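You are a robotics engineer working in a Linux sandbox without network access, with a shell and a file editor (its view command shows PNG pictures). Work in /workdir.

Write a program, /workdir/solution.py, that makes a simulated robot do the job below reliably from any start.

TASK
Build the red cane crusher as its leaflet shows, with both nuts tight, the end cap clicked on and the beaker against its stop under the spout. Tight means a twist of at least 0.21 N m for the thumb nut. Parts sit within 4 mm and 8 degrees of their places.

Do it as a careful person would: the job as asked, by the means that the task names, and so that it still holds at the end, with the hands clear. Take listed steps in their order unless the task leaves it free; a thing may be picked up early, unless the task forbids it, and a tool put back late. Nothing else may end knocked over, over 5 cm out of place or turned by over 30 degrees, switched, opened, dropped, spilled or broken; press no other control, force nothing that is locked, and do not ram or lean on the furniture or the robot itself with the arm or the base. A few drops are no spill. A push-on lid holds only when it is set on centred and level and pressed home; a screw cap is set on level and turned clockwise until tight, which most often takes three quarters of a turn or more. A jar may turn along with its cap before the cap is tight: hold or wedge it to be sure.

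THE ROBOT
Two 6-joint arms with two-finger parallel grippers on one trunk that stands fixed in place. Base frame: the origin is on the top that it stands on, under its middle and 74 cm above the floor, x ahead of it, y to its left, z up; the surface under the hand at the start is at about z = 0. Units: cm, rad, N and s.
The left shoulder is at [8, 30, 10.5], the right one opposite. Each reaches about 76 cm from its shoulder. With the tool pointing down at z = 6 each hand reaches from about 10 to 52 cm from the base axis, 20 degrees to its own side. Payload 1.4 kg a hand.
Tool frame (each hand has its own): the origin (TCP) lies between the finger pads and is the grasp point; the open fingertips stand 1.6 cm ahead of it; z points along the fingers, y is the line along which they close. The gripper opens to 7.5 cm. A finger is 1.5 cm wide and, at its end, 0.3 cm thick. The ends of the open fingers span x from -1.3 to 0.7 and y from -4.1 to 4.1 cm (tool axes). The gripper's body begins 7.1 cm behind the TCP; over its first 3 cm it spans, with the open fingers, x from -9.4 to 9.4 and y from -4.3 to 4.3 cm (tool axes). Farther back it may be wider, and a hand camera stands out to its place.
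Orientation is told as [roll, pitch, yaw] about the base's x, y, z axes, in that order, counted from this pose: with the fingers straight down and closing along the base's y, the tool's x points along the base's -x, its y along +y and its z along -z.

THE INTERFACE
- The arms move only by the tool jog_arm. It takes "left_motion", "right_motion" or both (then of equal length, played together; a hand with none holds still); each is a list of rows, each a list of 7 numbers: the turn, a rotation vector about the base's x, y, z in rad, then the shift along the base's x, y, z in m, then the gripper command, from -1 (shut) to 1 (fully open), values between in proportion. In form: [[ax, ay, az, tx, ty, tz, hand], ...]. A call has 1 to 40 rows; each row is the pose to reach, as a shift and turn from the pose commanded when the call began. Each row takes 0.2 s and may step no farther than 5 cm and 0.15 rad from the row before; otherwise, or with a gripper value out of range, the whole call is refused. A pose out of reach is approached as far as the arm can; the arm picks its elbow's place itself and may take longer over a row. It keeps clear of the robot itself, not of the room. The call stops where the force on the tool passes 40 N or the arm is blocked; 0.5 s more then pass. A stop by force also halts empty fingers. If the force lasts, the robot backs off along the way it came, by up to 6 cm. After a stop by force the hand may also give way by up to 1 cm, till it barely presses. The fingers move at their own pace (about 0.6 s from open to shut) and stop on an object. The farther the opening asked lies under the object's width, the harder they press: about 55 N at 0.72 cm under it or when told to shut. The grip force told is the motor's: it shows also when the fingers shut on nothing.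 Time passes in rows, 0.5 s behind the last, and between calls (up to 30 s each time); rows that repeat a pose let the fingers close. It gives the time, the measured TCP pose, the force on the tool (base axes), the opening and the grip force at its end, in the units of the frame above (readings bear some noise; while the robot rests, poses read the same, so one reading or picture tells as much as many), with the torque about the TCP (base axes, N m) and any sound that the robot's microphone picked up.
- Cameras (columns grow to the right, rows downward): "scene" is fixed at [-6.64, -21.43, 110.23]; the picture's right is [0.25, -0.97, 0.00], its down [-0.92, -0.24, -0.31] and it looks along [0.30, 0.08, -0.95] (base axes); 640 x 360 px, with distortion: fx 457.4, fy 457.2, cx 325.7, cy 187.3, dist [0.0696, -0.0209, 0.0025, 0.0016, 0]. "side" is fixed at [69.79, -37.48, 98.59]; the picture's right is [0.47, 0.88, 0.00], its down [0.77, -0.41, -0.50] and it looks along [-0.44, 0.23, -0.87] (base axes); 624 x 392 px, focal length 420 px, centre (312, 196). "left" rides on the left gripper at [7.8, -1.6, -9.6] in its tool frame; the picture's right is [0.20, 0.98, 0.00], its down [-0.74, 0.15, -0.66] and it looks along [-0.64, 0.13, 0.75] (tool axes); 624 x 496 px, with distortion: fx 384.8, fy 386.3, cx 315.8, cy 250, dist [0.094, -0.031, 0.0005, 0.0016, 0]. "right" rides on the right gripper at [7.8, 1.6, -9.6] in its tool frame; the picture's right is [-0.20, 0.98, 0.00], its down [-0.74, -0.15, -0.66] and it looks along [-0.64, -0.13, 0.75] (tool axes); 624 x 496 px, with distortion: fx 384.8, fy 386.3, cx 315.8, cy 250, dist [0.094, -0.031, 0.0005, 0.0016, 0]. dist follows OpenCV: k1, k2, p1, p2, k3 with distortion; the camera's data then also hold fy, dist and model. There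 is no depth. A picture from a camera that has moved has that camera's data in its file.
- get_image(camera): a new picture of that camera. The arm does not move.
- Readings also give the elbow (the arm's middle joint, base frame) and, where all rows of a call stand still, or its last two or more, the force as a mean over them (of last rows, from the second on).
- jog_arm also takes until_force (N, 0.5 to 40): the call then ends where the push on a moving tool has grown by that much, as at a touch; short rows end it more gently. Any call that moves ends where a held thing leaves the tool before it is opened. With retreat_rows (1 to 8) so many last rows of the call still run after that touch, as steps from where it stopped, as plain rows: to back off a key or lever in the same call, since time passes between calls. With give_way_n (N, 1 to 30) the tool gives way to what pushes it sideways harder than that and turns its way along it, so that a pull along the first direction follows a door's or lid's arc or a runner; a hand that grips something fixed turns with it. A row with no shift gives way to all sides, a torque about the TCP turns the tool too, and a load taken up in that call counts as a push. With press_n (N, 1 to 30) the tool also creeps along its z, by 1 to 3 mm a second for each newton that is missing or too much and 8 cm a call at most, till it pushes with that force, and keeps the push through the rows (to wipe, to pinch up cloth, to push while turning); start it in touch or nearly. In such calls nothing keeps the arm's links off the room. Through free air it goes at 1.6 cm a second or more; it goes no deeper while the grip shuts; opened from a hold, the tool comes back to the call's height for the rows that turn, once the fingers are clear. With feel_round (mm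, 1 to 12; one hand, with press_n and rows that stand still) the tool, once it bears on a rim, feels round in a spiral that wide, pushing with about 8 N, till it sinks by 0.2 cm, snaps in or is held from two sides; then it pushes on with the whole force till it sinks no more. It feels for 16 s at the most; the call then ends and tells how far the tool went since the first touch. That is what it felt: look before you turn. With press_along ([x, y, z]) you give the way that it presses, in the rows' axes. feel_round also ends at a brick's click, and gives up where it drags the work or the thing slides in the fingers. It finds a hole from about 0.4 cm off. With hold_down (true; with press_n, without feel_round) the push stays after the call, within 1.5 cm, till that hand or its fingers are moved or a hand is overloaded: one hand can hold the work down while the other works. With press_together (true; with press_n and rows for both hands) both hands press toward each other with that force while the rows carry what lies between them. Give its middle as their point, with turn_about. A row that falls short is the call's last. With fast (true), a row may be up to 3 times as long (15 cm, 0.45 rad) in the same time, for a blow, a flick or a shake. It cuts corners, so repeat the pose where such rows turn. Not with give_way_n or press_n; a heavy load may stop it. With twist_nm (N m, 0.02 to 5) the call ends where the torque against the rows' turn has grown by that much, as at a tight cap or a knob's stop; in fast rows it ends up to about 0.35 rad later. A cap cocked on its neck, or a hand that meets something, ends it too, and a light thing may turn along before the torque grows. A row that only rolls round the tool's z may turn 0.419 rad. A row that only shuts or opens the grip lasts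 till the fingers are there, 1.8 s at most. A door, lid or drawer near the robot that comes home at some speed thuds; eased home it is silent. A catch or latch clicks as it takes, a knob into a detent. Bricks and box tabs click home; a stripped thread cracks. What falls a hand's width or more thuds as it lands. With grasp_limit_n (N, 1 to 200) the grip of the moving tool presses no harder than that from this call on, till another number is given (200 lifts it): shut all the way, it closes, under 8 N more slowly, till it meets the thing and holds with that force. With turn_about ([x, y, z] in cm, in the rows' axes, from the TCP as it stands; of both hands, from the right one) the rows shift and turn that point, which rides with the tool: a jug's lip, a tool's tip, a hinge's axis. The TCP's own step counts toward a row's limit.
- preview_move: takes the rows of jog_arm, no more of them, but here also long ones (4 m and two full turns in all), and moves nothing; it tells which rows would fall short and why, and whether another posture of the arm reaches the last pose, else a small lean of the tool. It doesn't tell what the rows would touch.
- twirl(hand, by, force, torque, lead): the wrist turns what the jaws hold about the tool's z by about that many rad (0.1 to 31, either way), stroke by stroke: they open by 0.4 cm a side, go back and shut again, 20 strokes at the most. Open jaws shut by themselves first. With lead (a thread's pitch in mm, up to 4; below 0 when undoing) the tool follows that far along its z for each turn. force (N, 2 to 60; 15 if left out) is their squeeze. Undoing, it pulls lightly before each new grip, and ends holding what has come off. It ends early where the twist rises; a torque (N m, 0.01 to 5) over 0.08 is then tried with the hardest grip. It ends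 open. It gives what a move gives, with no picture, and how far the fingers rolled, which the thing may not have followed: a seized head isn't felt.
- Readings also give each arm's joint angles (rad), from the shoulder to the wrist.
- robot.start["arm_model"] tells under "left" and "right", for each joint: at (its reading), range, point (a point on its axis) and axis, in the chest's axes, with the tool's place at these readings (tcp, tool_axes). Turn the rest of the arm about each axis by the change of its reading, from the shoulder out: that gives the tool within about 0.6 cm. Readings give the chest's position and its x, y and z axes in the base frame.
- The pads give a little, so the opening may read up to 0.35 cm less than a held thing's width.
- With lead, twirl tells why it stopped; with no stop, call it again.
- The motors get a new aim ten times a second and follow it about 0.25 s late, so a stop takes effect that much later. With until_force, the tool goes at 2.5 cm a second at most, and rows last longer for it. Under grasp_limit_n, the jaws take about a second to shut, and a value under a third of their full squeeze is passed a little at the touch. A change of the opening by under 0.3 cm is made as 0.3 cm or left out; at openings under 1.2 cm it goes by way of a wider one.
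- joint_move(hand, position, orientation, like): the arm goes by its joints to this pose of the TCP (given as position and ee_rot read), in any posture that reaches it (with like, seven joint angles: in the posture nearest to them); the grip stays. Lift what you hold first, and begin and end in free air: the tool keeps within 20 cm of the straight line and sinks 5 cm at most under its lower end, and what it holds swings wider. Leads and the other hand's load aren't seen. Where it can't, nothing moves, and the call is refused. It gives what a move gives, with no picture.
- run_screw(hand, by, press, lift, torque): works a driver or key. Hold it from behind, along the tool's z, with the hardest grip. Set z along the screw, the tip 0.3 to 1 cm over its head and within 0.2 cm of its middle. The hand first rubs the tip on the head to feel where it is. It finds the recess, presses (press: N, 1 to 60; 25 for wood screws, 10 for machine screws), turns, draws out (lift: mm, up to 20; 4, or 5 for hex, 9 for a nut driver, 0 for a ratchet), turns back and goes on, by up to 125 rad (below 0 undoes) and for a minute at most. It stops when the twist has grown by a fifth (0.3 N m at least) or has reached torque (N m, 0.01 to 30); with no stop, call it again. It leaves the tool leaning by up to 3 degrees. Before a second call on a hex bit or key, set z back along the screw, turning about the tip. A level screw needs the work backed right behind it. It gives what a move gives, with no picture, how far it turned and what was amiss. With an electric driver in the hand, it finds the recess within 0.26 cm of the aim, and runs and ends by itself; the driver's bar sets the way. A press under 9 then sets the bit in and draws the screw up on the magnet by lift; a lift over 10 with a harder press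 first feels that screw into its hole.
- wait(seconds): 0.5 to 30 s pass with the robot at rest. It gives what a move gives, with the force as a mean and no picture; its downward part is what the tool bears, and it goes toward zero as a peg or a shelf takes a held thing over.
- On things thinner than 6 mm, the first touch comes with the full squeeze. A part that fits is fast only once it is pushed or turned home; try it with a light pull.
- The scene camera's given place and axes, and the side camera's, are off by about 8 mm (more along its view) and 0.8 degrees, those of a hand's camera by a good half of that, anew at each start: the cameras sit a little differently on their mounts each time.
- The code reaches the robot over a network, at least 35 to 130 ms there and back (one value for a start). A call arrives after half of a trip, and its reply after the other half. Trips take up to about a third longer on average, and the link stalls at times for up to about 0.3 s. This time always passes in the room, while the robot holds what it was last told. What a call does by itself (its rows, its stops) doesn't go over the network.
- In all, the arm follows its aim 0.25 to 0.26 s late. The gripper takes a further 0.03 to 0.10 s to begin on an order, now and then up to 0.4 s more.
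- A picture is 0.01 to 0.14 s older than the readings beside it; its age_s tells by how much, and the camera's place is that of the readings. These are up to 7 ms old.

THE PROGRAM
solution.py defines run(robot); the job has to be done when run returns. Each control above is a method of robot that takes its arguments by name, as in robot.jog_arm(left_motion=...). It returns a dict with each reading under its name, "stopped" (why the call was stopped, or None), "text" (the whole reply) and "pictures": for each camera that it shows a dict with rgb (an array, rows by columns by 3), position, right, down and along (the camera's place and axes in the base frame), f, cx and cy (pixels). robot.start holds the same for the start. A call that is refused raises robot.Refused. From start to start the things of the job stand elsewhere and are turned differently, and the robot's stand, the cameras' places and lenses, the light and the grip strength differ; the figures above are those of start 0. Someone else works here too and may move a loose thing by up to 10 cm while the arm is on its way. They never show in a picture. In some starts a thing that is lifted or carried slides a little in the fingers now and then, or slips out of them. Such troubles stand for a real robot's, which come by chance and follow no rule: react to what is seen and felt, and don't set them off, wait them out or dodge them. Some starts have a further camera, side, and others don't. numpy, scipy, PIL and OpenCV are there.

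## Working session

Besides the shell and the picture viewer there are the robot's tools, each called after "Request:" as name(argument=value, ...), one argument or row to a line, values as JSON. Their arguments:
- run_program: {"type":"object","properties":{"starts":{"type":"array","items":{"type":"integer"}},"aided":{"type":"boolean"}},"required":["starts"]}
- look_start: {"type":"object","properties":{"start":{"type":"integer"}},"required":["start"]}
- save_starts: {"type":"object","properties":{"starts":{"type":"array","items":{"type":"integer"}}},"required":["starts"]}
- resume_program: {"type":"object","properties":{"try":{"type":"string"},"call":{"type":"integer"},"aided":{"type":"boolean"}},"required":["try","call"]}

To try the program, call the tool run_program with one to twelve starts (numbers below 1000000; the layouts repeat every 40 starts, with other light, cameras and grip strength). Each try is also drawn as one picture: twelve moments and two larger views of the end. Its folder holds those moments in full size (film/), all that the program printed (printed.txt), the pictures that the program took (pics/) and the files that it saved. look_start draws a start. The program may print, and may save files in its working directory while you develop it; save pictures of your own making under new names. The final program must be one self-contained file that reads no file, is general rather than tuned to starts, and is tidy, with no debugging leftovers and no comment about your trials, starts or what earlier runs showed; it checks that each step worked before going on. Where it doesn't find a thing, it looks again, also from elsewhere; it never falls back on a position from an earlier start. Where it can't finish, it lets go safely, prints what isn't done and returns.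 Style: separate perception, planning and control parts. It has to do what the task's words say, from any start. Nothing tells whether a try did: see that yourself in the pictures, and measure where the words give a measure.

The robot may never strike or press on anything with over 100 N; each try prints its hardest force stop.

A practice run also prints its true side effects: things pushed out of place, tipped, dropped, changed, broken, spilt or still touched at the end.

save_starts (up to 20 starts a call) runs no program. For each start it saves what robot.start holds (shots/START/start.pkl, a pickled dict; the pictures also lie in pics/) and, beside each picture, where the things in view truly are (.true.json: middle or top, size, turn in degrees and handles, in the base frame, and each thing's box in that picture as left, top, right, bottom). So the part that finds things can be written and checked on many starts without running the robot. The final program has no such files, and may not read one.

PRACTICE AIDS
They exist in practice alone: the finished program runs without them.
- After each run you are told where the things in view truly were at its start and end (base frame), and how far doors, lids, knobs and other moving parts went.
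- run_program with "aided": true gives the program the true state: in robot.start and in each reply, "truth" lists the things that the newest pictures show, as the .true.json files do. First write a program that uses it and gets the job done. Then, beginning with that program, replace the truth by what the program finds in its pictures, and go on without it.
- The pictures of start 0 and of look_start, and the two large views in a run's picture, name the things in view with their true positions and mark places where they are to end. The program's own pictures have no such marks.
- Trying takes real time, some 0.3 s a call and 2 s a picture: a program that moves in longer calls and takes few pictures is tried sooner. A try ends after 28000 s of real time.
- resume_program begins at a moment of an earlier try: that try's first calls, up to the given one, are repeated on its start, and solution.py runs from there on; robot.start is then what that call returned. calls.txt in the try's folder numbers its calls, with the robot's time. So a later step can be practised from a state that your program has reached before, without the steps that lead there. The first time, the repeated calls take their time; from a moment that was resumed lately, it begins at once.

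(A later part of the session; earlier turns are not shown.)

```bash
cd /workdir; sed -n 148,202p src/d_sight.py; cat > tmp/q36.py <<'E'
import sys;sys.path.insert(0,'/workdir/dev')
from lib import *
out=[]
for s in sys.argv[1:]:
    run=f'036_start{s}';meta=pickle.load(open(f'/workdir/runs/{run}/meta.pkl','rb'))
    cks=sorted((int(os.path.basename(f).split('_')[1]),os.path.basename(f)[:-4]) for f in glob.glob(f'/workdir/runs/{run}/ck_*.pkl'))
    t0=time.time();cnt=0
    for (n0,f),(n1,f1) in zip(cks,cks[1:]):
        if not f[-2:].isdigit(): continue
        S,V=ck_scene(run+'/'+f);S1,_=ck_scene(run+'/'+f1);seat=SEATS[int(f[-2:])]
        for m in meta:
            if n0<m['n']<=n1:
                p=runpic(run,m['n'],V)
                for part in S.parts:
                    if part.seat or part.kind is seat.kind or not p.faces(part.middle()): continue
                    scr=S.screens([part]);o=Outline(p,part.kind.shape,part.frame,scr)
                    if o.share<.5: continue
                    st=np.arange(-.6,.61,.1)
                    e,at=seek(part.kind.shape,part.frame.world(),[p],lattice(st,st,[0]),scr)
                    fit,w=agreement([Outline(p,part.kind.shape,Frame(at,None),scr)]);cnt+=1
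                    out.append((s,m['n'],part.kind.name,tuple(part.middle().round(1)),norm(p.eye()-part.middle()),o.share,e,fit,w))
    print(s,cnt,time.time()-t0)
pickle.dump(out,open(f'/workdir/tmp/q36_{sys.argv[1]}.pkl','wb'))
E
(python3 tmp/q36.py 46 47 49 50 & python3 tmp/q36.py 51 53 54 48; wait)
```

```text
        points = carry(at, rows[:, :3] + 0.025 * rows[:, 6:9])
        seen = picture.shows(points)
        seen[seen] = unhidden(points[seen], picture.eye(), screens)
        self.rows, self.share = rows[seen], seen.sum() / max(whole, 1)
        self.rows[:, 9] *= stride

    def take_in(self, others):
        """Adds the edges of outlines whose frames ride on this one's."""
        self.rows = np.concatenate([self.rows] + [Shape.placed(other.rows, other.frame.at) for other in others])
        return self

    def lay(self):
        """Points, pixels, normals in the picture and weights of the edge samples, as the frames stand now."""
        at = self.frame.world()
        points = carry(at, self.rows[:, :3])
        pixels, _ = self.picture.project(points)
        along = (self.picture.project(points + 0.01 * self.rows[:, 3:6] @ at[:3, :3].T)[0] - pixels) / 0.01
        weights = np.minimum(1.0, norm(along) * self.rows[:, 9] / 4)
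        return points, pixels, unit(along)[:, ::-1] * [1, -1], weights

    def scores(self, reach=0, step=1):
        """The summed edge response for each shift in the picture, on a square of `reach` steps, and the weight."""
        _, pixels, normals, weights = self.lay()
        if not len(pixels):
            return np.zeros((2 * reach + 1,) * 2, np.float32), 0.0
        twice = (np.c_[normals[:, 0] ** 2 - normals[:, 1] ** 2, 2 * normals.prod(1)] * weights[:, None])
        if not reach:
            return np.sum(sample(self.picture.ridges(), pixels[None] + BORDER)[0] * twice, keepdims=True), weights.sum()
        span = 2 * reach * step + 1
        windows = np.lib.stride_tricks.sliding_window_view(self.picture.ridges(), (span, span), (0, 1))
        columns, rows = np.round(np.clip(pixels, 0, self.picture.size - 1)).astype(int).T + BORDER - reach * step
        found = windows[..., ::step, ::step][rows, columns]
        return np.einsum("nkab,nk->ab", found, twice.astype(np.float32)), weights.sum()

    def misses(self, reach):
        """Points, normals and weights of the samples, with how many pixels off the nearest good edge lies. Beyond a
        reach of 3 pixels the outline is matched as a whole."""
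        points, pixels, normals, weights = self.lay()
        if reach > 3:
            shifts = lattice(*[np.arange(-reach, reach + 1)] * 2)[:, ::-1]
            scores, weight = self.scores(reach)
            merit = cv2.GaussianBlur(scores, (0, 0), 0.7).ravel() * (1 - 0.15 * dot(shifts, shifts) / reach ** 2)
            trust = np.clip(merit.max() / (weight + 2), 0, 1)
            return points, normals, weights * trust, normals @ shifts[merit.argmax()]
        steps = np.arange(-reach - 1.0, reach + 1.25, 0.5)
        line = pixels[:, None] + steps[:, None] * normals[:, None]
        aside = 1.2 * normals[:, None, ::-1] * [1, -1]
        tones = sum(sample(self.picture.tones(), line + k * aside) for k in (-1, 0, 1)) / 3
        slope, steps = norm(tones[:, 2:] - tones[:, :-2]), steps[1:-1]
        peak = (slope[:, 1:-1] >= slope[:, :-2]) & (slope[:, 1:-1] > slope[:, 2:])
        merit = peak * np.sqrt(slope[:, 1:-1]) * np.exp(-0.8 * (steps[1:-1] / reach) ** 2)
        row, k = np.arange(len(points)), merit.argmax(1) + 1
        before, top, after = (slope[row, k + d] for d in (-1, 0, 1))
        miss = steps[k] + 0.25 * (after - before) / np.maximum(2 * top - before - after, 1e-6)
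        return points, normals, weights * peak.any(1) * top ** 2 / (top ** 2 + 0.025 ** 2), np.clip(miss, -9, 9)
51 250 8.745875597000122
53 193 8.503576517105103
54 252 12.402336359024048
48 126 2.8643531799316406
46 201 11.801405191421509
47 225 9.231717586517334
49 220 10.53278636932373
50 268 10.75844955444336
```

```bash
cd /workdir; cat > tmp/q37.py <<'E'
import pickle,numpy as np,collections
D=pickle.load(open('/workdir/tmp/q36_46.pkl','rb'))+pickle.load(open('/workdir/tmp/q36_51.pkl','rb'))
G=collections.defaultdict(list)
for s,n,k,mid,d,sh,e,fit,w in D:
    if sh>.6 and d<45 and w>15: G[s,k,tuple(np.round(mid))].append((n,round(fit,2)))
for key,v in G.items():
    f=np.array([x[1] for x in v])
    if f.min()<.3: print(key,len(v),'med %.2f'%np.median(f),[x for x in v if x[1]<.3][:8])
print(len(G),sum(map(len,G.values())))
E
python3 tmp/q37.py | sed 's/np.float64//g;s/np.float32//g'
```

```text
('46', 'beaker', ((30.0), (40.0), (4.0))) 22 med 0.07 [(129, (0.05)), (135, (0.12)), (416, (0.1)), (454, (0.07)), (459, (0.09)), (461, (0.07)), (503, (0.13)), (518, (0.03))]
('47', 'beaker', ((34.0), (-0.0), (4.0))) 28 med 0.80 [(379, (0.26))]
('47', 'crank', ((35.0), (-40.0), (4.0))) 22 med 0.72 [(408, (0.01))]
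('49', 'gear', ((26.0), (1.0), (2.0))) 18 med 0.66 [(333, (0.26))]
('49', 'thumb nut', ((17.0), (1.0), (1.0))) 8 med 0.38 [(280, (0.19)), (282, (0.14)), (286, (0.11))]
('49', 'thumb nut', ((21.0), (-6.0), (2.0))) 6 med 0.79 [(280, (0.28)), (282, (0.28))]
('50', 'short roll', ((34.0), (40.0), (7.0))) 11 med 0.53 [(163, (0.18))]
('50', 'thumb nut', ((16.0), (-6.0), (2.0))) 11 med 0.87 [(175, (0.23))]
('50', 'crank', ((32.0), (-11.0), (4.0))) 21 med 0.75 [(268, (0.27))]
('51', 'beaker', ((32.0), (15.0), (4.0))) 27 med 0.68 [(247, (0.2))]
('53', 'crank', ((36.0), (-13.0), (4.0))) 24 med 0.71 [(311, (0.11))]
('54', 'gear', ((22.0), (-12.0), (2.0))) 14 med 0.61 [(745, (0.15)), (754, (0.09)), (756, (0.16))]
('54', 'gear', ((27.0), (-23.0), (2.0))) 17 med 0.46 [(745, (0.12)), (749, (0.28))]
('54', 'gear', ((27.0), (-35.0), (2.0))) 12 med 0.64 [(747, (0.11)), (749, (0.06)), (756, (0.07))]
('54', 'thumb nut', ((15.0), (-29.0), (1.0))) 1 med 0.26 [(326, (0.26))]
('54', 'end cap', ((20.0), (-39.0), (2.0))) 14 med 0.37 [(745, (0.22)), (749, (0.28)), (756, (0.29)), (761, (0.24))]
98 787
```

```bash
cd /workdir; grep -n "picture(" src/*.py | cut -c1-150; grep -n "^class Part" -A45 src/*.py | cut -c1-150; python3 - <<E
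import sys;sys.path.insert(0,'/workdir/dev')
from lib import *
print({k.name:round(k.shape.size,1) for k in COUNTS})
E
```

```text
src/i_drive.py:50:    def picture(self, hand):
src/j_scout.py:20:                pictures.append(self.drive.picture(hand))
src/k_work.py:24:            if not (self.sighted(part, drive.picture(hand), span, alone) or part.seat or not alone):
src/k_work.py:77:        picture = self.drive.picture(hand)
src/k_work.py:173:            pictures.append(self.drive.picture(OTHER[self.hand]))
src/k_work.py:303:        picture = self.drive.picture(self.hand)
src/l_build.py:100:        at = find_in_seat(scene, part, [self.drive.picture(hand) for hand in HANDS])
src/f_find.py:151:class Part:
src/f_find.py-152-    kind: Kind
src/f_find.py-153-    frame: Frame
src/f_find.py-154-    seat: Seat = None
src/f_find.py-155-
src/f_find.py-156-    def solids(self):
src/f_find.py-157-        return [solid.moved(self.frame.world()) for solid in self.kind.shape.rough]
src/f_find.py-158-
src/f_find.py-159-    def screens(self):
src/f_find.py-160-        """Its solids that surely hide what lies behind them."""
src/f_find.py-161-        at = self.frame.world()
src/f_find.py-162-        return [solid.moved(at) for solid in self.kind.shape.fine if solid.half.max() > 0.5 and solid.half.min() > 0.2]
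src/f_find.py-163-
src/f_find.py-164-    def middle(self):
src/f_find.py-165-        return carry(self.frame.world(), self.kind.shape.middle)
src/f_find.py-166-
src/f_find.py-167-    def sit(self, seat, base, spread=1.0):
src/f_find.py-168-        """Makes the part ride in a seat of the base, turned about its axis as it is."""
src/f_find.py-169-        at = seat.at(yaw_of(inverse(base.frame.at) @ self.frame.world()))
src/f_find.py-170-        cov = doubt(np.array([2 * spread, 2 * spread, 3]) * DEG, np.array([0.15, 0.15, 0.3]) * spread)
src/f_find.py-171-        self.frame, self.seat = Frame(at, cov, base.frame), seat
src/f_find.py-172-
src/f_find.py-173-    def loosen(self, at):
src/f_find.py-174-        self.frame, self.seat = Frame(at, doubt(3 * DEG, 0.2)), None
src/f_find.py-175-
src/f_find.py-176-
src/f_find.py-177-@dataclass(eq=False)
src/f_find.py-178-class Scene:
src/f_find.py-179-    """What stands on the table. `boards` and `stands` hold shapes with their frames."""
src/f_find.py-180-    base: Part = None
src/f_find.py-181-    wood: tuple = None
src/f_find.py-182-    boards: list = field(default_factory=list)
src/f_find.py-183-    stands: list = field(default_factory=list)
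src/f_find.py-184-    clutter: list = field(default_factory=list)
src/f_find.py-185-    parts: list = field(default_factory=list)
src/f_find.py-186-
src/f_find.py-187-    def things(self, without):
src/f_find.py-188-        return [part for part in [self.base] + self.parts if part and part not in without]
src/f_find.py-189-
src/f_find.py-190-    def fixtures(self):
src/f_find.py-191-        return self.clutter + [s.moved(frame.at) for shape, frame in self.boards + self.stands for s in shape.rough]
src/f_find.py-192-
src/f_find.py-193-    def solids(self, without=()):
src/f_find.py-194-        return self.fixtures() + [s for part in self.things(without) for s in part.solids()]
src/f_find.py-195-
src/f_find.py-196-    def screens(self, without=()):
{'bush': np.float64(1.5), 'long roll': np.float64(7.2), 'short roll': np.float64(5.7), 'sleeve': np.float64(4.3), 'top plate': np.float64(10.4), 'thumb nut': np.float64(1.7), 'gear': np.float64(2.7), 'crank': np.float64(6.5), 'end cap': np.float64(1.4), 'beaker': np.float64(3.5)}
```

```bash
cd /workdir; mkdir -p bak; cp -r src bak/src_ctx16a; cat dev/sub.py; python3 - <<'E'
exec(open('/workdir/dev/sub.py').read())
sub('f_','''class Part:
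    kind: Kind
    frame: Frame
    seat: Seat = None
''','''class Part:
    """A part; `absences` counts the latest pictures that should have shown it and did not."""
    kind: Kind
    frame: Frame
    seat: Seat = None
    absences: int = 0
''')
sub('f_','''        self.frame, self.seat = Frame(at, doubt(3 * DEG, 0.2)), None
''','''        self.frame, self.seat, self.absences = Frame(at, doubt(3 * DEG, 0.2)), None, 0
''')
sub('g_','''def find_in_hand(part,''','''def call_roll(scene, picture):
    """Notes for each big loose part in plain view whether a picture shows it in its place."""
    shifts = lattice(*[np.arange(-0.6, 0.61, 0.1)] * 2, [0])
    for part in scene.parts:
        shape, screens = part.kind.shape, scene.screens([part])
        near = norm(picture.eye() - part.middle()) < 45 and picture.faces(part.middle())
        if near and not part.seat and shape.size > 3 and Outline(picture, shape, part.frame, screens).share > 0.6:
            at = seek(shape, part.frame.world(), [picture], shifts, screens)[1]
            fit, weight = agreement([Outline(picture, shape, Frame(at, None), screens)])
            part.absences = 0 if fit > 0.35 else part.absences + (fit < 0.2 and weight > 15)


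def find_in_hand(part,''')
sub('j_hands','''    def forget(self, part):''','''    def picture(self, hand):
        picture = self.drive.picture(hand)
        call_roll(self.scene, picture)
        return picture

    def forget(self, part):''')
sub('j_scout','self.drive.picture(hand)','self.picture(hand)')
sub('k_','self.sighted(part, drive.picture(hand), span, alone)','self.sighted(part, self.picture(hand), span, alone)')
sub('k_','''        picture = self.drive.picture(hand)
''','''        picture = self.picture(hand)
''')
sub('k_','pictures.append(self.drive.picture(OTHER[self.hand]))','pictures.append(self.worker.picture(OTHER[self.hand]))')
sub('k_','picture = self.drive.picture(self.hand)','picture = self.worker.picture(self.hand)')
sub('l_','[self.drive.picture(hand) for hand in HANDS]','[self.picture(hand) for hand in HANDS]')
sub('l_','''        self.retrieve(seat.kind)
        try:
            return plan_leg''','''        self.retrieve(seat.kind)
        for part in [part for part in self.scene.parts if part.absences > 1 and not part.seat]:
            log("ABSENT", part.kind.name, part.middle())
            self.forget(part)
            self.retrieve(part.kind)
        try:
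            return plan_leg''')
sub('k_','''            drive.reach(hand, shifted(grasp, share * back))
''','''            drive.reach(hand, shifted(grasp, share * back))
            if share and drive.force(hand) > 16:
                raise Trouble(f"the hand meets something on its way to the {part.kind.name}")
''')
sub('i_','''    def balls(self, hand):''','''    def force(self, hand):
        return norm(self.readings[f"{hand}_ft_force"])

    def balls(self, hand):''')
between('i_','''    def true_up(self, hand):''','''    def line(self''','''    def true_up(self, hand):
        """If an arm in free air rests well off its aim, or time and again a little off it, the robot has moved that
        aim; this sets it right again."""
        arm, wish, misses = self.arms[hand], self.wish[hand], self.misses[hand]
        miss = step_between(self.tool(hand), arm.tool(wish))
        log("miss" * int(norm(miss[3:]) > 0.3), hand, miss * [57, 57, 57, 1, 1, 1], self.readings[f"{hand}_ft_force"])
        if self.force(hand) > 12:
            return None
        if max(norm(miss[3:]), 15 * norm(miss[:3])) < 0.7:
            misses[:] = misses[-3:] + [miss] * (self.load[hand] < 0.1)
            if len(misses) < 3 or norm(np.median(misses, 0)[3:]) < 0.2:
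                return None
            miss = np.median(misses, 0) * [0.5, 0.5, 0.5, 1, 1, 1]
        log("TRUE UP", hand, miss * [57, 57, 57, 1, 1, 1])
        misses.clear()
        self.aim[hand] = self.aim[hand] - np.linalg.pinv(arm.jacobian(wish, arm.tool(wish)[:3, 3])) @ miss
        return self.play(hand, [wish] * 2)

''')
sub('i_','''        self.sounds, self.halted = [], set()
''','''        self.misses = {hand: [] for hand in HANDS}
        self.sounds, self.halted = [], set()
''')
sub('i_','''                self.halted.add(hand)
''','''                self.halted.add(hand)
                self.misses[hand].clear()
''')
E
sed -n '/def true_up/,/def line/p' src/i_drive.py; cat fk.sh; ls dev
```

```text
def sub(f,a,b,n=1):
    f=f if '/' in f else [x for x in __import__('glob').glob('/workdir/src/%s*.py'%f)][0]
    s=open(f).read();assert a in s,(f,a);open(f,'w').write(s.replace(a,b) if n==0 else s.replace(a,b,n))
def between(f,a,b,new):
    """replace from the start of a up to (not including) b; b None = to the end"""
    f=f if '/' in f else [x for x in __import__('glob').glob('/workdir/src/%s*.py'%f)][0]
    s=open(f).read();i=s.index(a);j=len(s) if b is None else s.index(b,i+1);open(f,'w').write(s[:i]+new+s[j:])
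    def true_up(self, hand):
        """If an arm in free air rests well off its aim, or time and again a little off it, the robot has moved that
        aim; this sets it right again."""
        arm, wish, misses = self.arms[hand], self.wish[hand], self.misses[hand]
        miss = step_between(self.tool(hand), arm.tool(wish))
        log("miss" * int(norm(miss[3:]) > 0.3), hand, miss * [57, 57, 57, 1, 1, 1], self.readings[f"{hand}_ft_force"])
        if self.force(hand) > 12:
            return None
        if max(norm(miss[3:]), 15 * norm(miss[:3])) < 0.7:
            misses[:] = misses[-3:] + [miss] * (self.load[hand] < 0.1)
            if len(misses) < 3 or norm(np.median(misses, 0)[3:]) < 0.2:
                return None
            miss = np.median(misses, 0) * [0.5, 0.5, 0.5, 1, 1, 1]
        log("TRUE UP", hand, miss * [57, 57, 57, 1, 1, 1])
        misses.clear()
        self.aim[hand] = self.aim[hand] - np.linalg.pinv(arm.jacobian(wish, arm.tool(wish)[:3, 3])) @ miss
        return self.play(hand, [wish] * 2)

    def line(self, hand, goal, start=None, step=0.5):
#!/bin/bash
# fk.sh [starts] : offline planner harness on two cores
cd /workdir; L=${@:-$(ls tmp/G*.pkl | tr -dc '0-9\n' | sort -n)}
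echo $L | tr ' ' '\n' | MALLOC_TRIM_THRESHOLD_=300000000 MALLOC_MMAP_THRESHOLD_=300000000 xargs -P2 -n1 python3 dev/fake.py 2>&1 | sort -n | cut -c1-330
cal.py
ctx.py
devrun.py
dims.py
dims2.py
ex0.py
fake.py
final.py
kfit.py
kin.py
lib.py
off.py
pecks.py
pics.py
sfm.py
state.py
sub.py
top.py
vv.py
why.py
```

```bash
cd /workdir; python3 dev/final.py tmp/final.py; ./mk.sh tmp/e5.py
python3 - <<E
import sys;sys.path.insert(0,'/workdir/dev')
from lib import *
S,V=ck_scene('036_start46/ck_*_s10')
for n in (416,420,454,459):
    p=runpic('036_start46',n,V);t=time.time();call_roll(S,p);print(n,round(time.time()-t,2),[(q.kind.name,q.absences) for q in S.parts if q.absences])
E
cp -r src bak/src_ctx16b
```

```text
3327 lines
416 0.02 [('beaker', np.int64(1))]
420 0.01 [('beaker', np.int64(1))]
454 0.02 [('beaker', np.int64(2))]
459 0.02 [('beaker', np.int64(3))]
```

Request:
run_program(
  starts=[56,57,59,61,63,64,65,66],
  aided=true,
)

```text
start 56: the program ran to its end; ended at 2571 s after 1185 calls; force stops 0; side effects: none; picture: runs/037_start56/film.png
truly, at the start (base frame, cm): crusher base middle [29.4, -17.8, 9.3], turned -81.0 degrees; juice beaker middle [29.2, 3.5, 3.6], turned 28.0 degrees; brass bush middle [30.1, 25.0, 2.1], turned -174.0 degrees; brass bush middle [35.4, 27.3, 1.2], turned 1.0 degrees; brass bush middle [46.4, 28.8, 0.9], turned 8.0 degrees; brass bush middle [43.1, 10.7, 2.1], turned 72.0 degrees; brass bush middle [24.3, 16.3, 2.1], turned 29.0 degrees; brass bush middle [20.4, 22.3, 2.1], turned 137.0 degrees; long roll middle [17.0, 6.7, 8.4], turned 116.0 degrees; short roll middle [29.5, 8.5, 3.3], turned -83.0 degrees; short roll middle [32.2, -3.3, 3.1], turned 125.0 degrees; spacer sleeve middle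 [34.8, -55.3, 5.4], turned -87.0 degrees; spacer sleeve middle [35.1, -61.1, 5.4], turned -87.0 degrees; top plate middle [42.1, -49.8, 2.6], turned -87.0 degrees; gear middle [27.6, -41.0, 2.2], turned -87.0 degrees; gear middle [28.0, -49.5, 2.2], turned -87.0 degrees
truly, at the end (base frame, cm): crusher base middle [29.4, -17.8, 9.3], turned -81.0 degrees; juice beaker middle [23.8, -18.7, 4.2], turned -116.0 degrees; brass bush middle [30.5, -14.5, 9.1], turned 180.0 degrees; brass bush middle [34.2, -17.1, 16.9], turned 159.0 degrees; brass bush middle [30.5, -14.6, 16.9], turned -100.0 degrees; brass bush middle [34.1, -17.0, 9.1], turned 58.0 degrees; brass bush middle [31.5, -20.6, 9.1], turned 43.0 degrees; long roll middle [34.1, -17.1, 15.6], turned 70.0 degrees; short roll middle [31.5, -20.6, 14.1], turned 79.0 degrees; short roll middle [30.5, -14.6, 14.1], turned 146.0 degrees; spacer sleeve middle [31.3, -9.2, 12.1], turned -3.0 degrees; spacer sleeve middle [33.9, -25.4, 12.1], turned -29.0 degrees; top plate middle [32.6, -17.3, 16.7], turned -81.0 degrees; gear middle [34.2, -17.1, 18.8], turned -90.0 degrees; gear middle [31.5, -20.7, 18.8], turned -58.0 degrees; gear middle [30.5, -14.6, 18.8], turned -53.0 degrees
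20 done  | 3 troubles, 345 pics, real 3708 cpu 370 sim 2571

start 57: the program ran to its end; ended at 2049 s after 998 calls; force stops 0; side effects: none; picture: runs/037_start57/film.png
truly, at the start (base frame, cm): crusher base middle [30.6, -15.6, 9.3], turned 168.0 degrees; juice beaker middle [21.3, 2.9, 3.6], turned 59.0 degrees; brass bush middle [16.3, 11.0, 2.1], turned 112.0 degrees; brass bush middle [19.6, 28.3, 2.1], turned 147.0 degrees; brass bush middle [26.5, 10.1, 2.1], turned 79.0 degrees; brass bush middle [17.1, 18.7, 2.1], turned 158.0 degrees; brass bush middle [48.2, 18.4, 1.0], turned 54.0 degrees; brass bush middle [31.5, 7.6, 2.1], turned -149.0 degrees; long roll middle [38.9, 15.6, 8.6], turned -91.0 degrees; short roll middle [29.4, 25.9, 3.3], turned -99.0 degrees; short roll middle [24.3, 15.2, 6.9], turned -9.0 degrees; spacer sleeve middle [34.5, -51.6, 5.4], turned -92.0 degrees; spacer sleeve middle [34.2, -57.4, 5.4], turned -92.0 degrees; top plate middle [42.2, -46.7, 2.6], turned -92.0 degrees; gear middle [23.1, -34.0, 2.2], turned -175.0 degrees; gear middle [28.2, -45.2, 2.2], turned -92.0 degrees
truly, at the end (base frame, cm): crusher base middle [30.6, -15.6, 9.3], turned 168.0 degrees; juice beaker middle [31.9, -10.0, 4.2], turned -122.0 degrees; brass bush middle [33.3, -17.7, 9.1], turned -96.0 degrees; brass bush middle [27.4, -16.5, 16.9], turned 98.0 degrees; brass bush middle [27.3, -16.5, 9.1], turned 26.0 degrees; brass bush middle [29.5, -20.3, 16.9], turned 92.0 degrees; brass bush middle [33.4, -17.7, 16.9], turned -70.0 degrees; brass bush middle [29.6, -20.3, 9.1], turned -176.0 degrees; long roll middle [29.5, -20.3, 15.6], turned -110.0 degrees; short roll middle [33.4, -17.8, 14.1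], turned -87.0 degrees; short roll middle [27.3, -16.5, 14.1], turned -45.0 degrees; spacer sleeve middle [38.0, -20.4, 12.1], turned -42.0 degrees; spacer sleeve middle [22.0, -16.9, 12.1], turned -14.0 degrees; top plate middle [29.9, -18.7, 16.7], turned 168.0 degrees; gear middle [29.5, -20.3, 18.8], turned 160.0 degrees; gear middle [27.3, -16.5, 18.8], turned -52.0 degrees
20 done  | 0 troubles, 264 pics, real 3276 cpu 253 sim 2049

start 59: the program ran to its end; ended at 2116 s after 1036 calls; force stops 0; side effects: none; picture: runs/037_start59/film.png
truly, at the start (base frame, cm): crusher base middle [31.1, -5.9, 9.3], turned -92.0 degrees; juice beaker middle [25.1, 12.5, 3.6], turned 118.0 degrees; brass bush middle [40.6, 41.9, 0.9], turned -107.0 degrees; brass bush middle [20.7, 19.3, 2.1], turned 97.0 degrees; brass bush middle [42.7, 8.5, 1.1], turned 154.0 degrees; brass bush middle [17.9, 36.2, 2.1], turned -102.0 degrees; brass bush middle [28.4, 35.0, 2.1], turned -4.0 degrees; brass bush middle [31.6, 28.5, 2.1], turned 151.0 degrees; long roll middle [48.9, 24.2, 2.1], turned -168.0 degrees; short roll middle [26.6, 21.2, 6.9], turned 138.0 degrees; short roll middle [35.1, 13.9, 6.9], turned 144.0 degrees; spacer sleeve middle [30.3, -43.5, 5.4], turned -104.0 degrees; spacer sleeve middle [29.0, -49.1, 5.4], turned -104.0 degrees; top plate middle [38.9, -40.2, 2.6], turned -104.0 degrees; gear middle [42.9, -26.2, 2.0], turned 174.0 degrees; gear middle [24.3, -40.5, 2.2], turned 42.0 degrees
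truly, at the end (base frame, cm): crusher base middle [31.1, -5.9, 9.3], turned -93.0 degrees; juice beaker middle [25.4, -5.6, 4.2], turned 94.0 degrees; brass bush middle [32.8, -2.9, 16.9], turned 1.0 degrees; brass bush middle [35.9, -6.0, 9.1], turned 131.0 degrees; brass bush middle [35.9, -6.0, 16.9], turned -101.0 degrees; brass bush middle [32.9, -2.9, 9.1], turned -11.0 degrees; brass bush middle [32.5, -9.1, 9.1], turned 156.0 degrees; long roll middle [35.9, -6.0, 15.6], turned -170.0 degrees; short roll middle [32.8, -2.9, 14.1], turned 108.0 degrees; short roll middle [32.5, -9.1, 14.1], turned 122.0 degrees; spacer sleeve middle [34.7, 2.2, 12.1], turned -49.0 degrees; spacer sleeve middle [33.9, -14.2, 12.1], turned -67.0 degrees; top plate middle [34.2, -6.0, 16.7], turned -93.0 degrees; gear middle [32.5, -9.1, 18.8], turned 173.0 degrees; gear middle [32.8, -2.8, 18.8], turned -154.0 degrees; gear middle [35.9, -6.0, 18.8], turned 18.0 degrees
20 done  | 2 troubles, 284 pics, real 3301 cpu 294 sim 2116

start 61: the program ran to its end; ended at 1837 s after 761 calls; force stops 0; side effects: none; picture: runs/037_start61/film.png
truly, at the start (base frame, cm): crusher base middle [30.0, -7.0, 9.3], turned -90.0 degrees; juice beaker middle [42.1, 18.6, 3.6], turned -72.0 degrees; brass bush middle [18.8, 18.2, 2.1], turned 75.0 degrees; brass bush middle [41.0, 28.8, 2.1], turned -151.0 degrees; brass bush middle [18.7, 41.5, 0.9], turned -150.0 degrees; brass bush middle [13.3, 29.1, 0.9], turned -116.0 degrees; brass bush middle [17.9, 10.0, 2.1], turned 65.0 degrees; brass bush middle [49.1, 27.4, 1.0], turned 120.0 degrees; long roll middle [39.8, 9.7, 8.4], turned -70.0 degrees; short roll middle [31.0, 21.0, 6.9], turned -116.0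 degrees; short roll middle [37.8, 35.9, 6.9], turned -55.0 degrees; spacer sleeve middle [31.4, -46.3, 5.4], turned -100.0 degrees; spacer sleeve middle [30.4, -52.0, 5.4], turned -100.0 degrees; top plate middle [39.6, -42.4, 2.6], turned -100.0 degrees; gear middle [17.6, -24.1, 1.9], turned 131.0 degrees; gear middle [26.0, -39.0, 2.2], turned -100.0 degrees
truly, at the end (base frame, cm): crusher base middle [30.0, -7.0, 9.3], turned -90.0 degrees; juice beaker middle [42.2, 18.6, 3.6], turned -72.0 degrees; brass bush middle [31.6, -10.1, 9.1], turned 8.0 degrees; brass bush middle [31.6, -3.9, 9.1], turned -148.0 degrees; brass bush middle [34.9, -6.9, 17.0], turned 60.0 degrees; brass bush middle [13.3, 29.1, 0.9], turned -116.0 degrees; brass bush middle [34.8, -6.9, 9.1], turned 42.0 degrees; brass bush middle [31.6, -10.1, 17.0], turned -84.0 degrees; long roll middle [34.9, -6.9, 15.6], turned -76.0 degrees; short roll middle [31.7, -10.0, 14.1], turned -169.0 degrees; short roll middle [31.7, -3.9, 14.1], turned -51.0 degrees; spacer sleeve middle [33.2, 1.2, 12.2], turned -41.0 degrees; spacer sleeve middle [33.2, -15.2, 12.2], turned -49.0 degrees; top plate middle [33.3, -7.0, 16.7], turned -90.0 degrees; gear middle [17.6, -24.1, 1.9], turned 131.0 degrees; gear middle [26.0, -39.0, 2.2], turned -100.0 degrees
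11 no hand can take the bush up NOT ALIGNED | 16 troubles, 259 pics, real 2102 cpu 324 sim 1837

start 63: the program ran to its end; ended at 2116 s after 1029 calls; force stops 0; side effects: none; picture: runs/037_start63/film.png
truly, at the start (base frame, cm): crusher base middle [27.1, 8.5, 9.3], turned 176.0 degrees; juice beaker middle [30.3, 30.7, 3.6], turned 118.0 degrees; brass bush middle [24.4, 47.4, 2.1], turned 15.0 degrees; brass bush middle [28.5, 20.4, 0.9], turned 145.0 degrees; brass bush middle [33.1, 42.9, 2.1], turned -19.0 degrees; brass bush middle [33.3, 51.6, 2.1], turned -124.0 degrees; brass bush middle [44.3, 48.2, 2.1], turned 97.0 degrees; brass bush middle [37.7, 23.2, 1.2], turned -178.0 degrees; long roll middle [7.1, 57.3, 2.2], turned -93.0 degrees; short roll middle [19.2, 23.6, 5.7], turned -7.0 degrees; short roll middle [48.5, 36.8, 2.1], turned -2.0 degrees; spacer sleeve middle [34.7, -24.7, 5.4], turned -90.0 degrees; spacer sleeve middle [34.7, -30.5, 5.4], turned -90.0 degrees; top plate middle [42.2, -19.5, 2.6], turned -90.0 degrees; gear middle [28.2, -10.0, 2.2], turned -90.0 degrees; gear middle [28.2, -18.5, 2.2], turned -90.0 degrees
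truly, at the end (base frame, cm): crusher base middle [27.1, 8.5, 9.3], turned 176.0 degrees; juice beaker middle [27.5, 14.1, 4.2], turned 73.0 degrees; brass bush middle [23.8, 7.1, 9.1], turned -91.0 degrees; brass bush middle [30.0, 6.7, 16.9], turned 89.0 degrees; brass bush middle [26.8, 3.6, 9.1], turned -94.0 degrees; brass bush middle [26.8, 3.7, 16.9], turned -167.0 degrees; brass bush middle [30.0, 6.6, 9.1], turned -177.0 degrees; brass bush middle [23.8, 7.1, 16.9], turned 180.0 degrees; long roll middle [26.8, 3.7, 15.6], turned 40.0 degrees; short roll middle [23.8, 7.0, 14.1], turned -82.0 degrees; short roll middle [30.0, 6.6, 14.1], turned -94.0 degrees; spacer sleeve middle [35.1, 4.8, 12.1], turned 10.0 degrees; spacer sleeve middle [18.7, 5.9, 12.1], turned 34.0 degrees; top plate middle [26.9, 5.3, 16.7], turned 176.0 degrees; gear middle [26.7, 3.7, 18.8], turned -122.0 degrees; gear middle [23.8, 7.1, 18.8], turned -82.0 degrees
20 done  | 1 troubles, 273 pics, real 3278 cpu 282 sim 2116

start 64: the program ran to its end; ended at 2169 s after 1048 calls; force stops 0; side effects: none; picture: runs/037_start64/film.png
truly, at the start (base frame, cm): crusher base middle [22.4, -8.6, 9.3], turned -158.0 degrees; juice beaker middle [23.7, 9.9, 3.6], turned -59.0 degrees; brass bush middle [16.9, 32.7, 2.1], turned -57.0 degrees; brass bush middle [18.1, 17.7, 2.1], turned -152.0 degrees; brass bush middle [43.5, 36.0, 2.1], turned 94.0 degrees; brass bush middle [26.6, 31.7, 2.1], turned 36.0 degrees; brass bush middle [31.4, 20.6, 2.1], turned 27.0 degrees; brass bush middle [25.0, 20.5, 2.1], turned -24.0 degrees; long roll middle [46.6, 13.5, 2.1], turned 1.0 degrees; short roll middle [34.4, 32.2, 6.9], turned -52.0 degrees; short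 roll middle [33.9, 0.5, 2.1], turned 0.0 degrees; spacer sleeve middle [33.6, -45.1, 5.4], turned -93.0 degrees; spacer sleeve middle [33.3, -50.9, 5.4], turned -93.0 degrees; top plate middle [41.3, -40.2, 2.6], turned -93.0 degrees; gear middle [27.5, -28.4, 2.2], turned 143.0 degrees; gear middle [25.3, -39.2, 2.2], turned -78.0 degrees
truly, at the end (base frame, cm): crusher base middle [22.4, -8.6, 9.3], turned -158.0 degrees; juice beaker middle [20.3, -3.4, 4.2], turned -21.0 degrees; brass bush middle [26.0, -9.0, 16.9], turned -45.0 degrees; brass bush middle [24.3, -13.1, 9.1], turned -99.0 degrees; brass bush middle [20.1, -11.2, 16.9], turned -15.0 degrees; brass bush middle [24.2, -13.1, 16.9], turned 14.0 degrees; brass bush middle [25.9, -9.0, 9.1], turned -74.0 degrees; brass bush middle [20.1, -11.2, 9.1], turned -143.0 degrees; long roll middle [24.3, -13.2, 15.6], turned -39.0 degrees; short roll middle [20.1, -11.2, 14.1], turned -161.0 degrees; short roll middle [26.0, -9.0, 14.1], turned 129.0 degrees; spacer sleeve middle [31.2, -8.5, 12.1], turned -23.0 degrees; spacer sleeve middle [16.0, -14.6, 12.1], turned -37.0 degrees; top plate middle [23.6, -11.5, 16.7], turned -158.0 degrees; gear middle [24.3, -13.2, 18.8], turned 121.0 degrees; gear middle [20.1, -11.3, 18.8], turned -65.0 degrees
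20 done  | 3 troubles, 272 pics, real 3317 cpu 284 sim 2169

start 65: the program ran to its end; ended at 2374 s after 1117 calls; force stops 0; side effects: none; picture: runs/037_start65/film.png
truly, at the start (base frame, cm): crusher base middle [23.1, 0.4, 9.3], turned 12.0 degrees; juice beaker middle [21.7, 24.7, 3.6], turned 36.0 degrees; brass bush middle [41.0, 18.5, 0.9], turned -102.0 degrees; brass bush middle [34.6, 35.9, 2.1], turned -160.0 degrees; brass bush middle [23.6, 43.4, 2.1], turned 179.0 degrees; brass bush middle [35.0, 44.3, 2.1], turned -74.0 degrees; brass bush middle [26.4, 51.7, 0.9], turned 123.0 degrees; brass bush middle [18.0, 51.8, 0.9], turned 110.0 degrees; long roll middle [31.5, 18.5, 7.2], turned 61.0 degrees; short roll middle [42.6, 30.5, 6.9], turned -75.0 degrees; short roll middle [22.3, 37.9, 6.9], turned -160.0 degrees; spacer sleeve middle [33.5, -33.5, 5.4], turned -95.0 degrees; spacer sleeve middle [33.0, -39.3, 5.4], turned -95.0 degrees; top plate middle [41.4, -28.9, 2.6], turned -95.0 degrees; gear middle [25.6, -16.1, 2.2], turned -67.0 degrees; gear middle [27.5, -26.8, 2.2], turned -95.0 degrees
truly, at the end (base frame, cm): crusher base middle [23.1, 0.4, 9.3], turned 12.0 degrees; juice beaker middle [24.2, -5.2, 4.2], turned 77.0 degrees; brass bush middle [22.2, 5.2, 9.1], turned -69.0 degrees; brass bush middle [25.9, 2.6, 9.1], turned 151.0 degrees; brass bush middle [19.8, 1.3, 9.1], turned -177.0 degrees; brass bush middle [22.2, 5.2, 16.9], turned -71.0 degrees; brass bush middle [19.8, 1.3, 16.9], turned -131.0 degrees; brass bush middle [25.9, 2.6, 16.9], turned -146.0 degrees; long roll middle [22.2, 5.2, 15.6], turned 38.0 degrees; short roll middle [25.9, 2.6, 14.1], turned -127.0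 degrees; short roll middle [19.8, 1.4, 14.1], turned 53.0 degrees; spacer sleeve middle [14.4, 1.9, 12.1], turned 20.0 degrees; spacer sleeve middle [30.5, 5.2, 12.1], turned -25.0 degrees; top plate middle [22.5, 3.5, 16.7], turned 11.0 degrees; gear middle [22.3, 5.2, 18.8], turned 28.0 degrees; gear middle [25.9, 2.5, 18.8], turned -83.0 degrees
20 done  | 5 troubles, 315 pics, real 3474 cpu 281 sim 2374

start 66: the program ran to its end; ended at 2103 s after 1012 calls; force stops 0; side effects: none; picture: runs/037_start66/film.png
truly, at the start (base frame, cm): crusher base middle [30.0, -17.0, 9.3], turned -90.0 degrees; juice beaker middle [28.6, 1.2, 3.6], turned -140.0 degrees; brass bush middle [25.3, 11.2, 2.1], turned -112.0 degrees; brass bush middle [22.5, 16.2, 2.1], turned -103.0 degrees; brass bush middle [18.0, 14.5, 2.1], turned -52.0 degrees; brass bush middle [34.1, 12.9, 2.1], turned 144.0 degrees; brass bush middle [26.4, 25.6, 2.1], turned 75.0 degrees; brass bush middle [31.5, 20.2, 2.1], turned 111.0 degrees; long roll middle [16.4, -0.7, 7.2], turned -103.0 degrees; short roll middle [40.0, -0.7, 5.7], turned 16.0 degrees; short roll middle [40.1, 26.7, 6.9], turned 49.0 degrees; spacer sleeve middle [34.6, -53.1, 5.4], turned -92.0 degrees; spacer sleeve middle [34.3, -58.9, 5.4], turned -92.0 degrees; top plate middle [42.3, -48.2, 2.6], turned -92.0 degrees; gear middle [27.6, -34.1, 2.2], turned 180.0 degrees; gear middle [17.1, -54.7, 1.9], turned 76.0 degrees
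truly, at the end (base frame, cm): crusher base middle [30.0, -17.0, 9.3], turned -90.0 degrees; juice beaker middle [24.4, -17.0, 4.2], turned -161.0 degrees; brass bush middle [34.8, -17.0, 9.1], turned -134.0 degrees; brass bush middle [34.9, -17.0, 16.9], turned 174.0 degrees; brass bush middle [31.6, -13.9, 9.1], turned -118.0 degrees; brass bush middle [31.6, -20.2, 9.1], turned 122.0 degrees; brass bush middle [31.5, -13.9, 16.9], turned 43.0 degrees; brass bush middle [31.6, -20.2, 16.9], turned 99.0 degrees; long roll middle [34.9, -17.0, 15.6], turned -150.0 degrees; short roll middle [31.5, -20.2, 14.1], turned 22.0 degrees; short roll middle [31.5, -14.0, 14.1], turned 31.0 degrees; spacer sleeve middle [33.2, -8.8, 12.1], turned -2.0 degrees; spacer sleeve middle [33.2, -25.2, 12.1], turned -43.0 degrees; top plate middle [33.2, -17.0, 16.7], turned -90.0 degrees; gear middle [34.9, -17.0, 18.8], turned 148.0 degrees; gear middle [31.6, -14.0, 18.8], turned -160.0 degrees
20 done  | 4 troubles, 273 pics, real 3339 cpu 242 sim 2103
```

```bash
cd /workdir; ./keep.sh 037; ./tr.sh 037 150; grep -c "TRUE UP" runs/037_start*/log.txt; grep "ABSENT" -A3 runs/037_start*/log.txt | cut -c1-150; df -h /workdir | tail -1
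```

```text
-- 037_start56
 1 1: bush is not where it was; 1 5: short roll is not where it was; 1 8: top plate does not sit well;

-- 037_start57

-- 037_start59
 1 8: top plate does not sit well; 1 14: gear is not where it was;

-- 037_start61
 1 10: fingers did not get bush; 13 11: right arm stopped on its way (right hand out of reach, approached as far as arm can); 2 11: no hand can take b

-- 037_start63
 1 13: thumb nut is not where it was;

-- 037_start64
 1 6: sleeve has slipped from fingers; 1 16: right arm stopped on its way (stopped in row 10 (right hand): held thing left tool; commanded pose is now

-- 037_start65
 2 2: bush is not where it was; 2 11: fingers did not get bush; 1 18: end cap is not where it was;

-- 037_start66
 1 1: bush is not where it was; 1 12: right arm stopped on its way (right hand out of reach, approached as far as arm can); 1 16: right arm cannot rea

runs/037_start56/log.txt:1
runs/037_start57/log.txt:4
runs/037_start59/log.txt:4
runs/037_start61/log.txt:13
runs/037_start63/log.txt:4
runs/037_start64/log.txt:4
runs/037_start65/log.txt:2
runs/037_start66/log.txt:2
runs/037_start56/log.txt:ABSENT beaker [ 7.73 20.97  2.62]
runs/037_start56/log.txt-inspect [ 7.73 20.97  1.2 ] 3 3 beaker 180.78 0.82
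runs/037_start56/log.txt-ok beaker [ 9.74 22.45  2.84] 181 0.82 39
runs/037_start56/log.txt-plan bush 1.9 1.9
--
runs/037_start56/log.txt:ABSENT beaker [ 9.74 22.45  2.84]
runs/037_start56/log.txt-miss right [ 0.56 -0.04 -0.2   0.12  0.11  0.31] [0.0, 0.8, -0.6]
runs/037_start56/log.txt-inspect [ 9.74 22.45  1.2 ] 3 3 beaker 147.03 0.77
runs/037_start56/log.txt-inspect [ 6.93 22.3   2.3 ] 9 4 beaker 128.43 0.64
/dev/vda        252G   12G   70G  14% /
```

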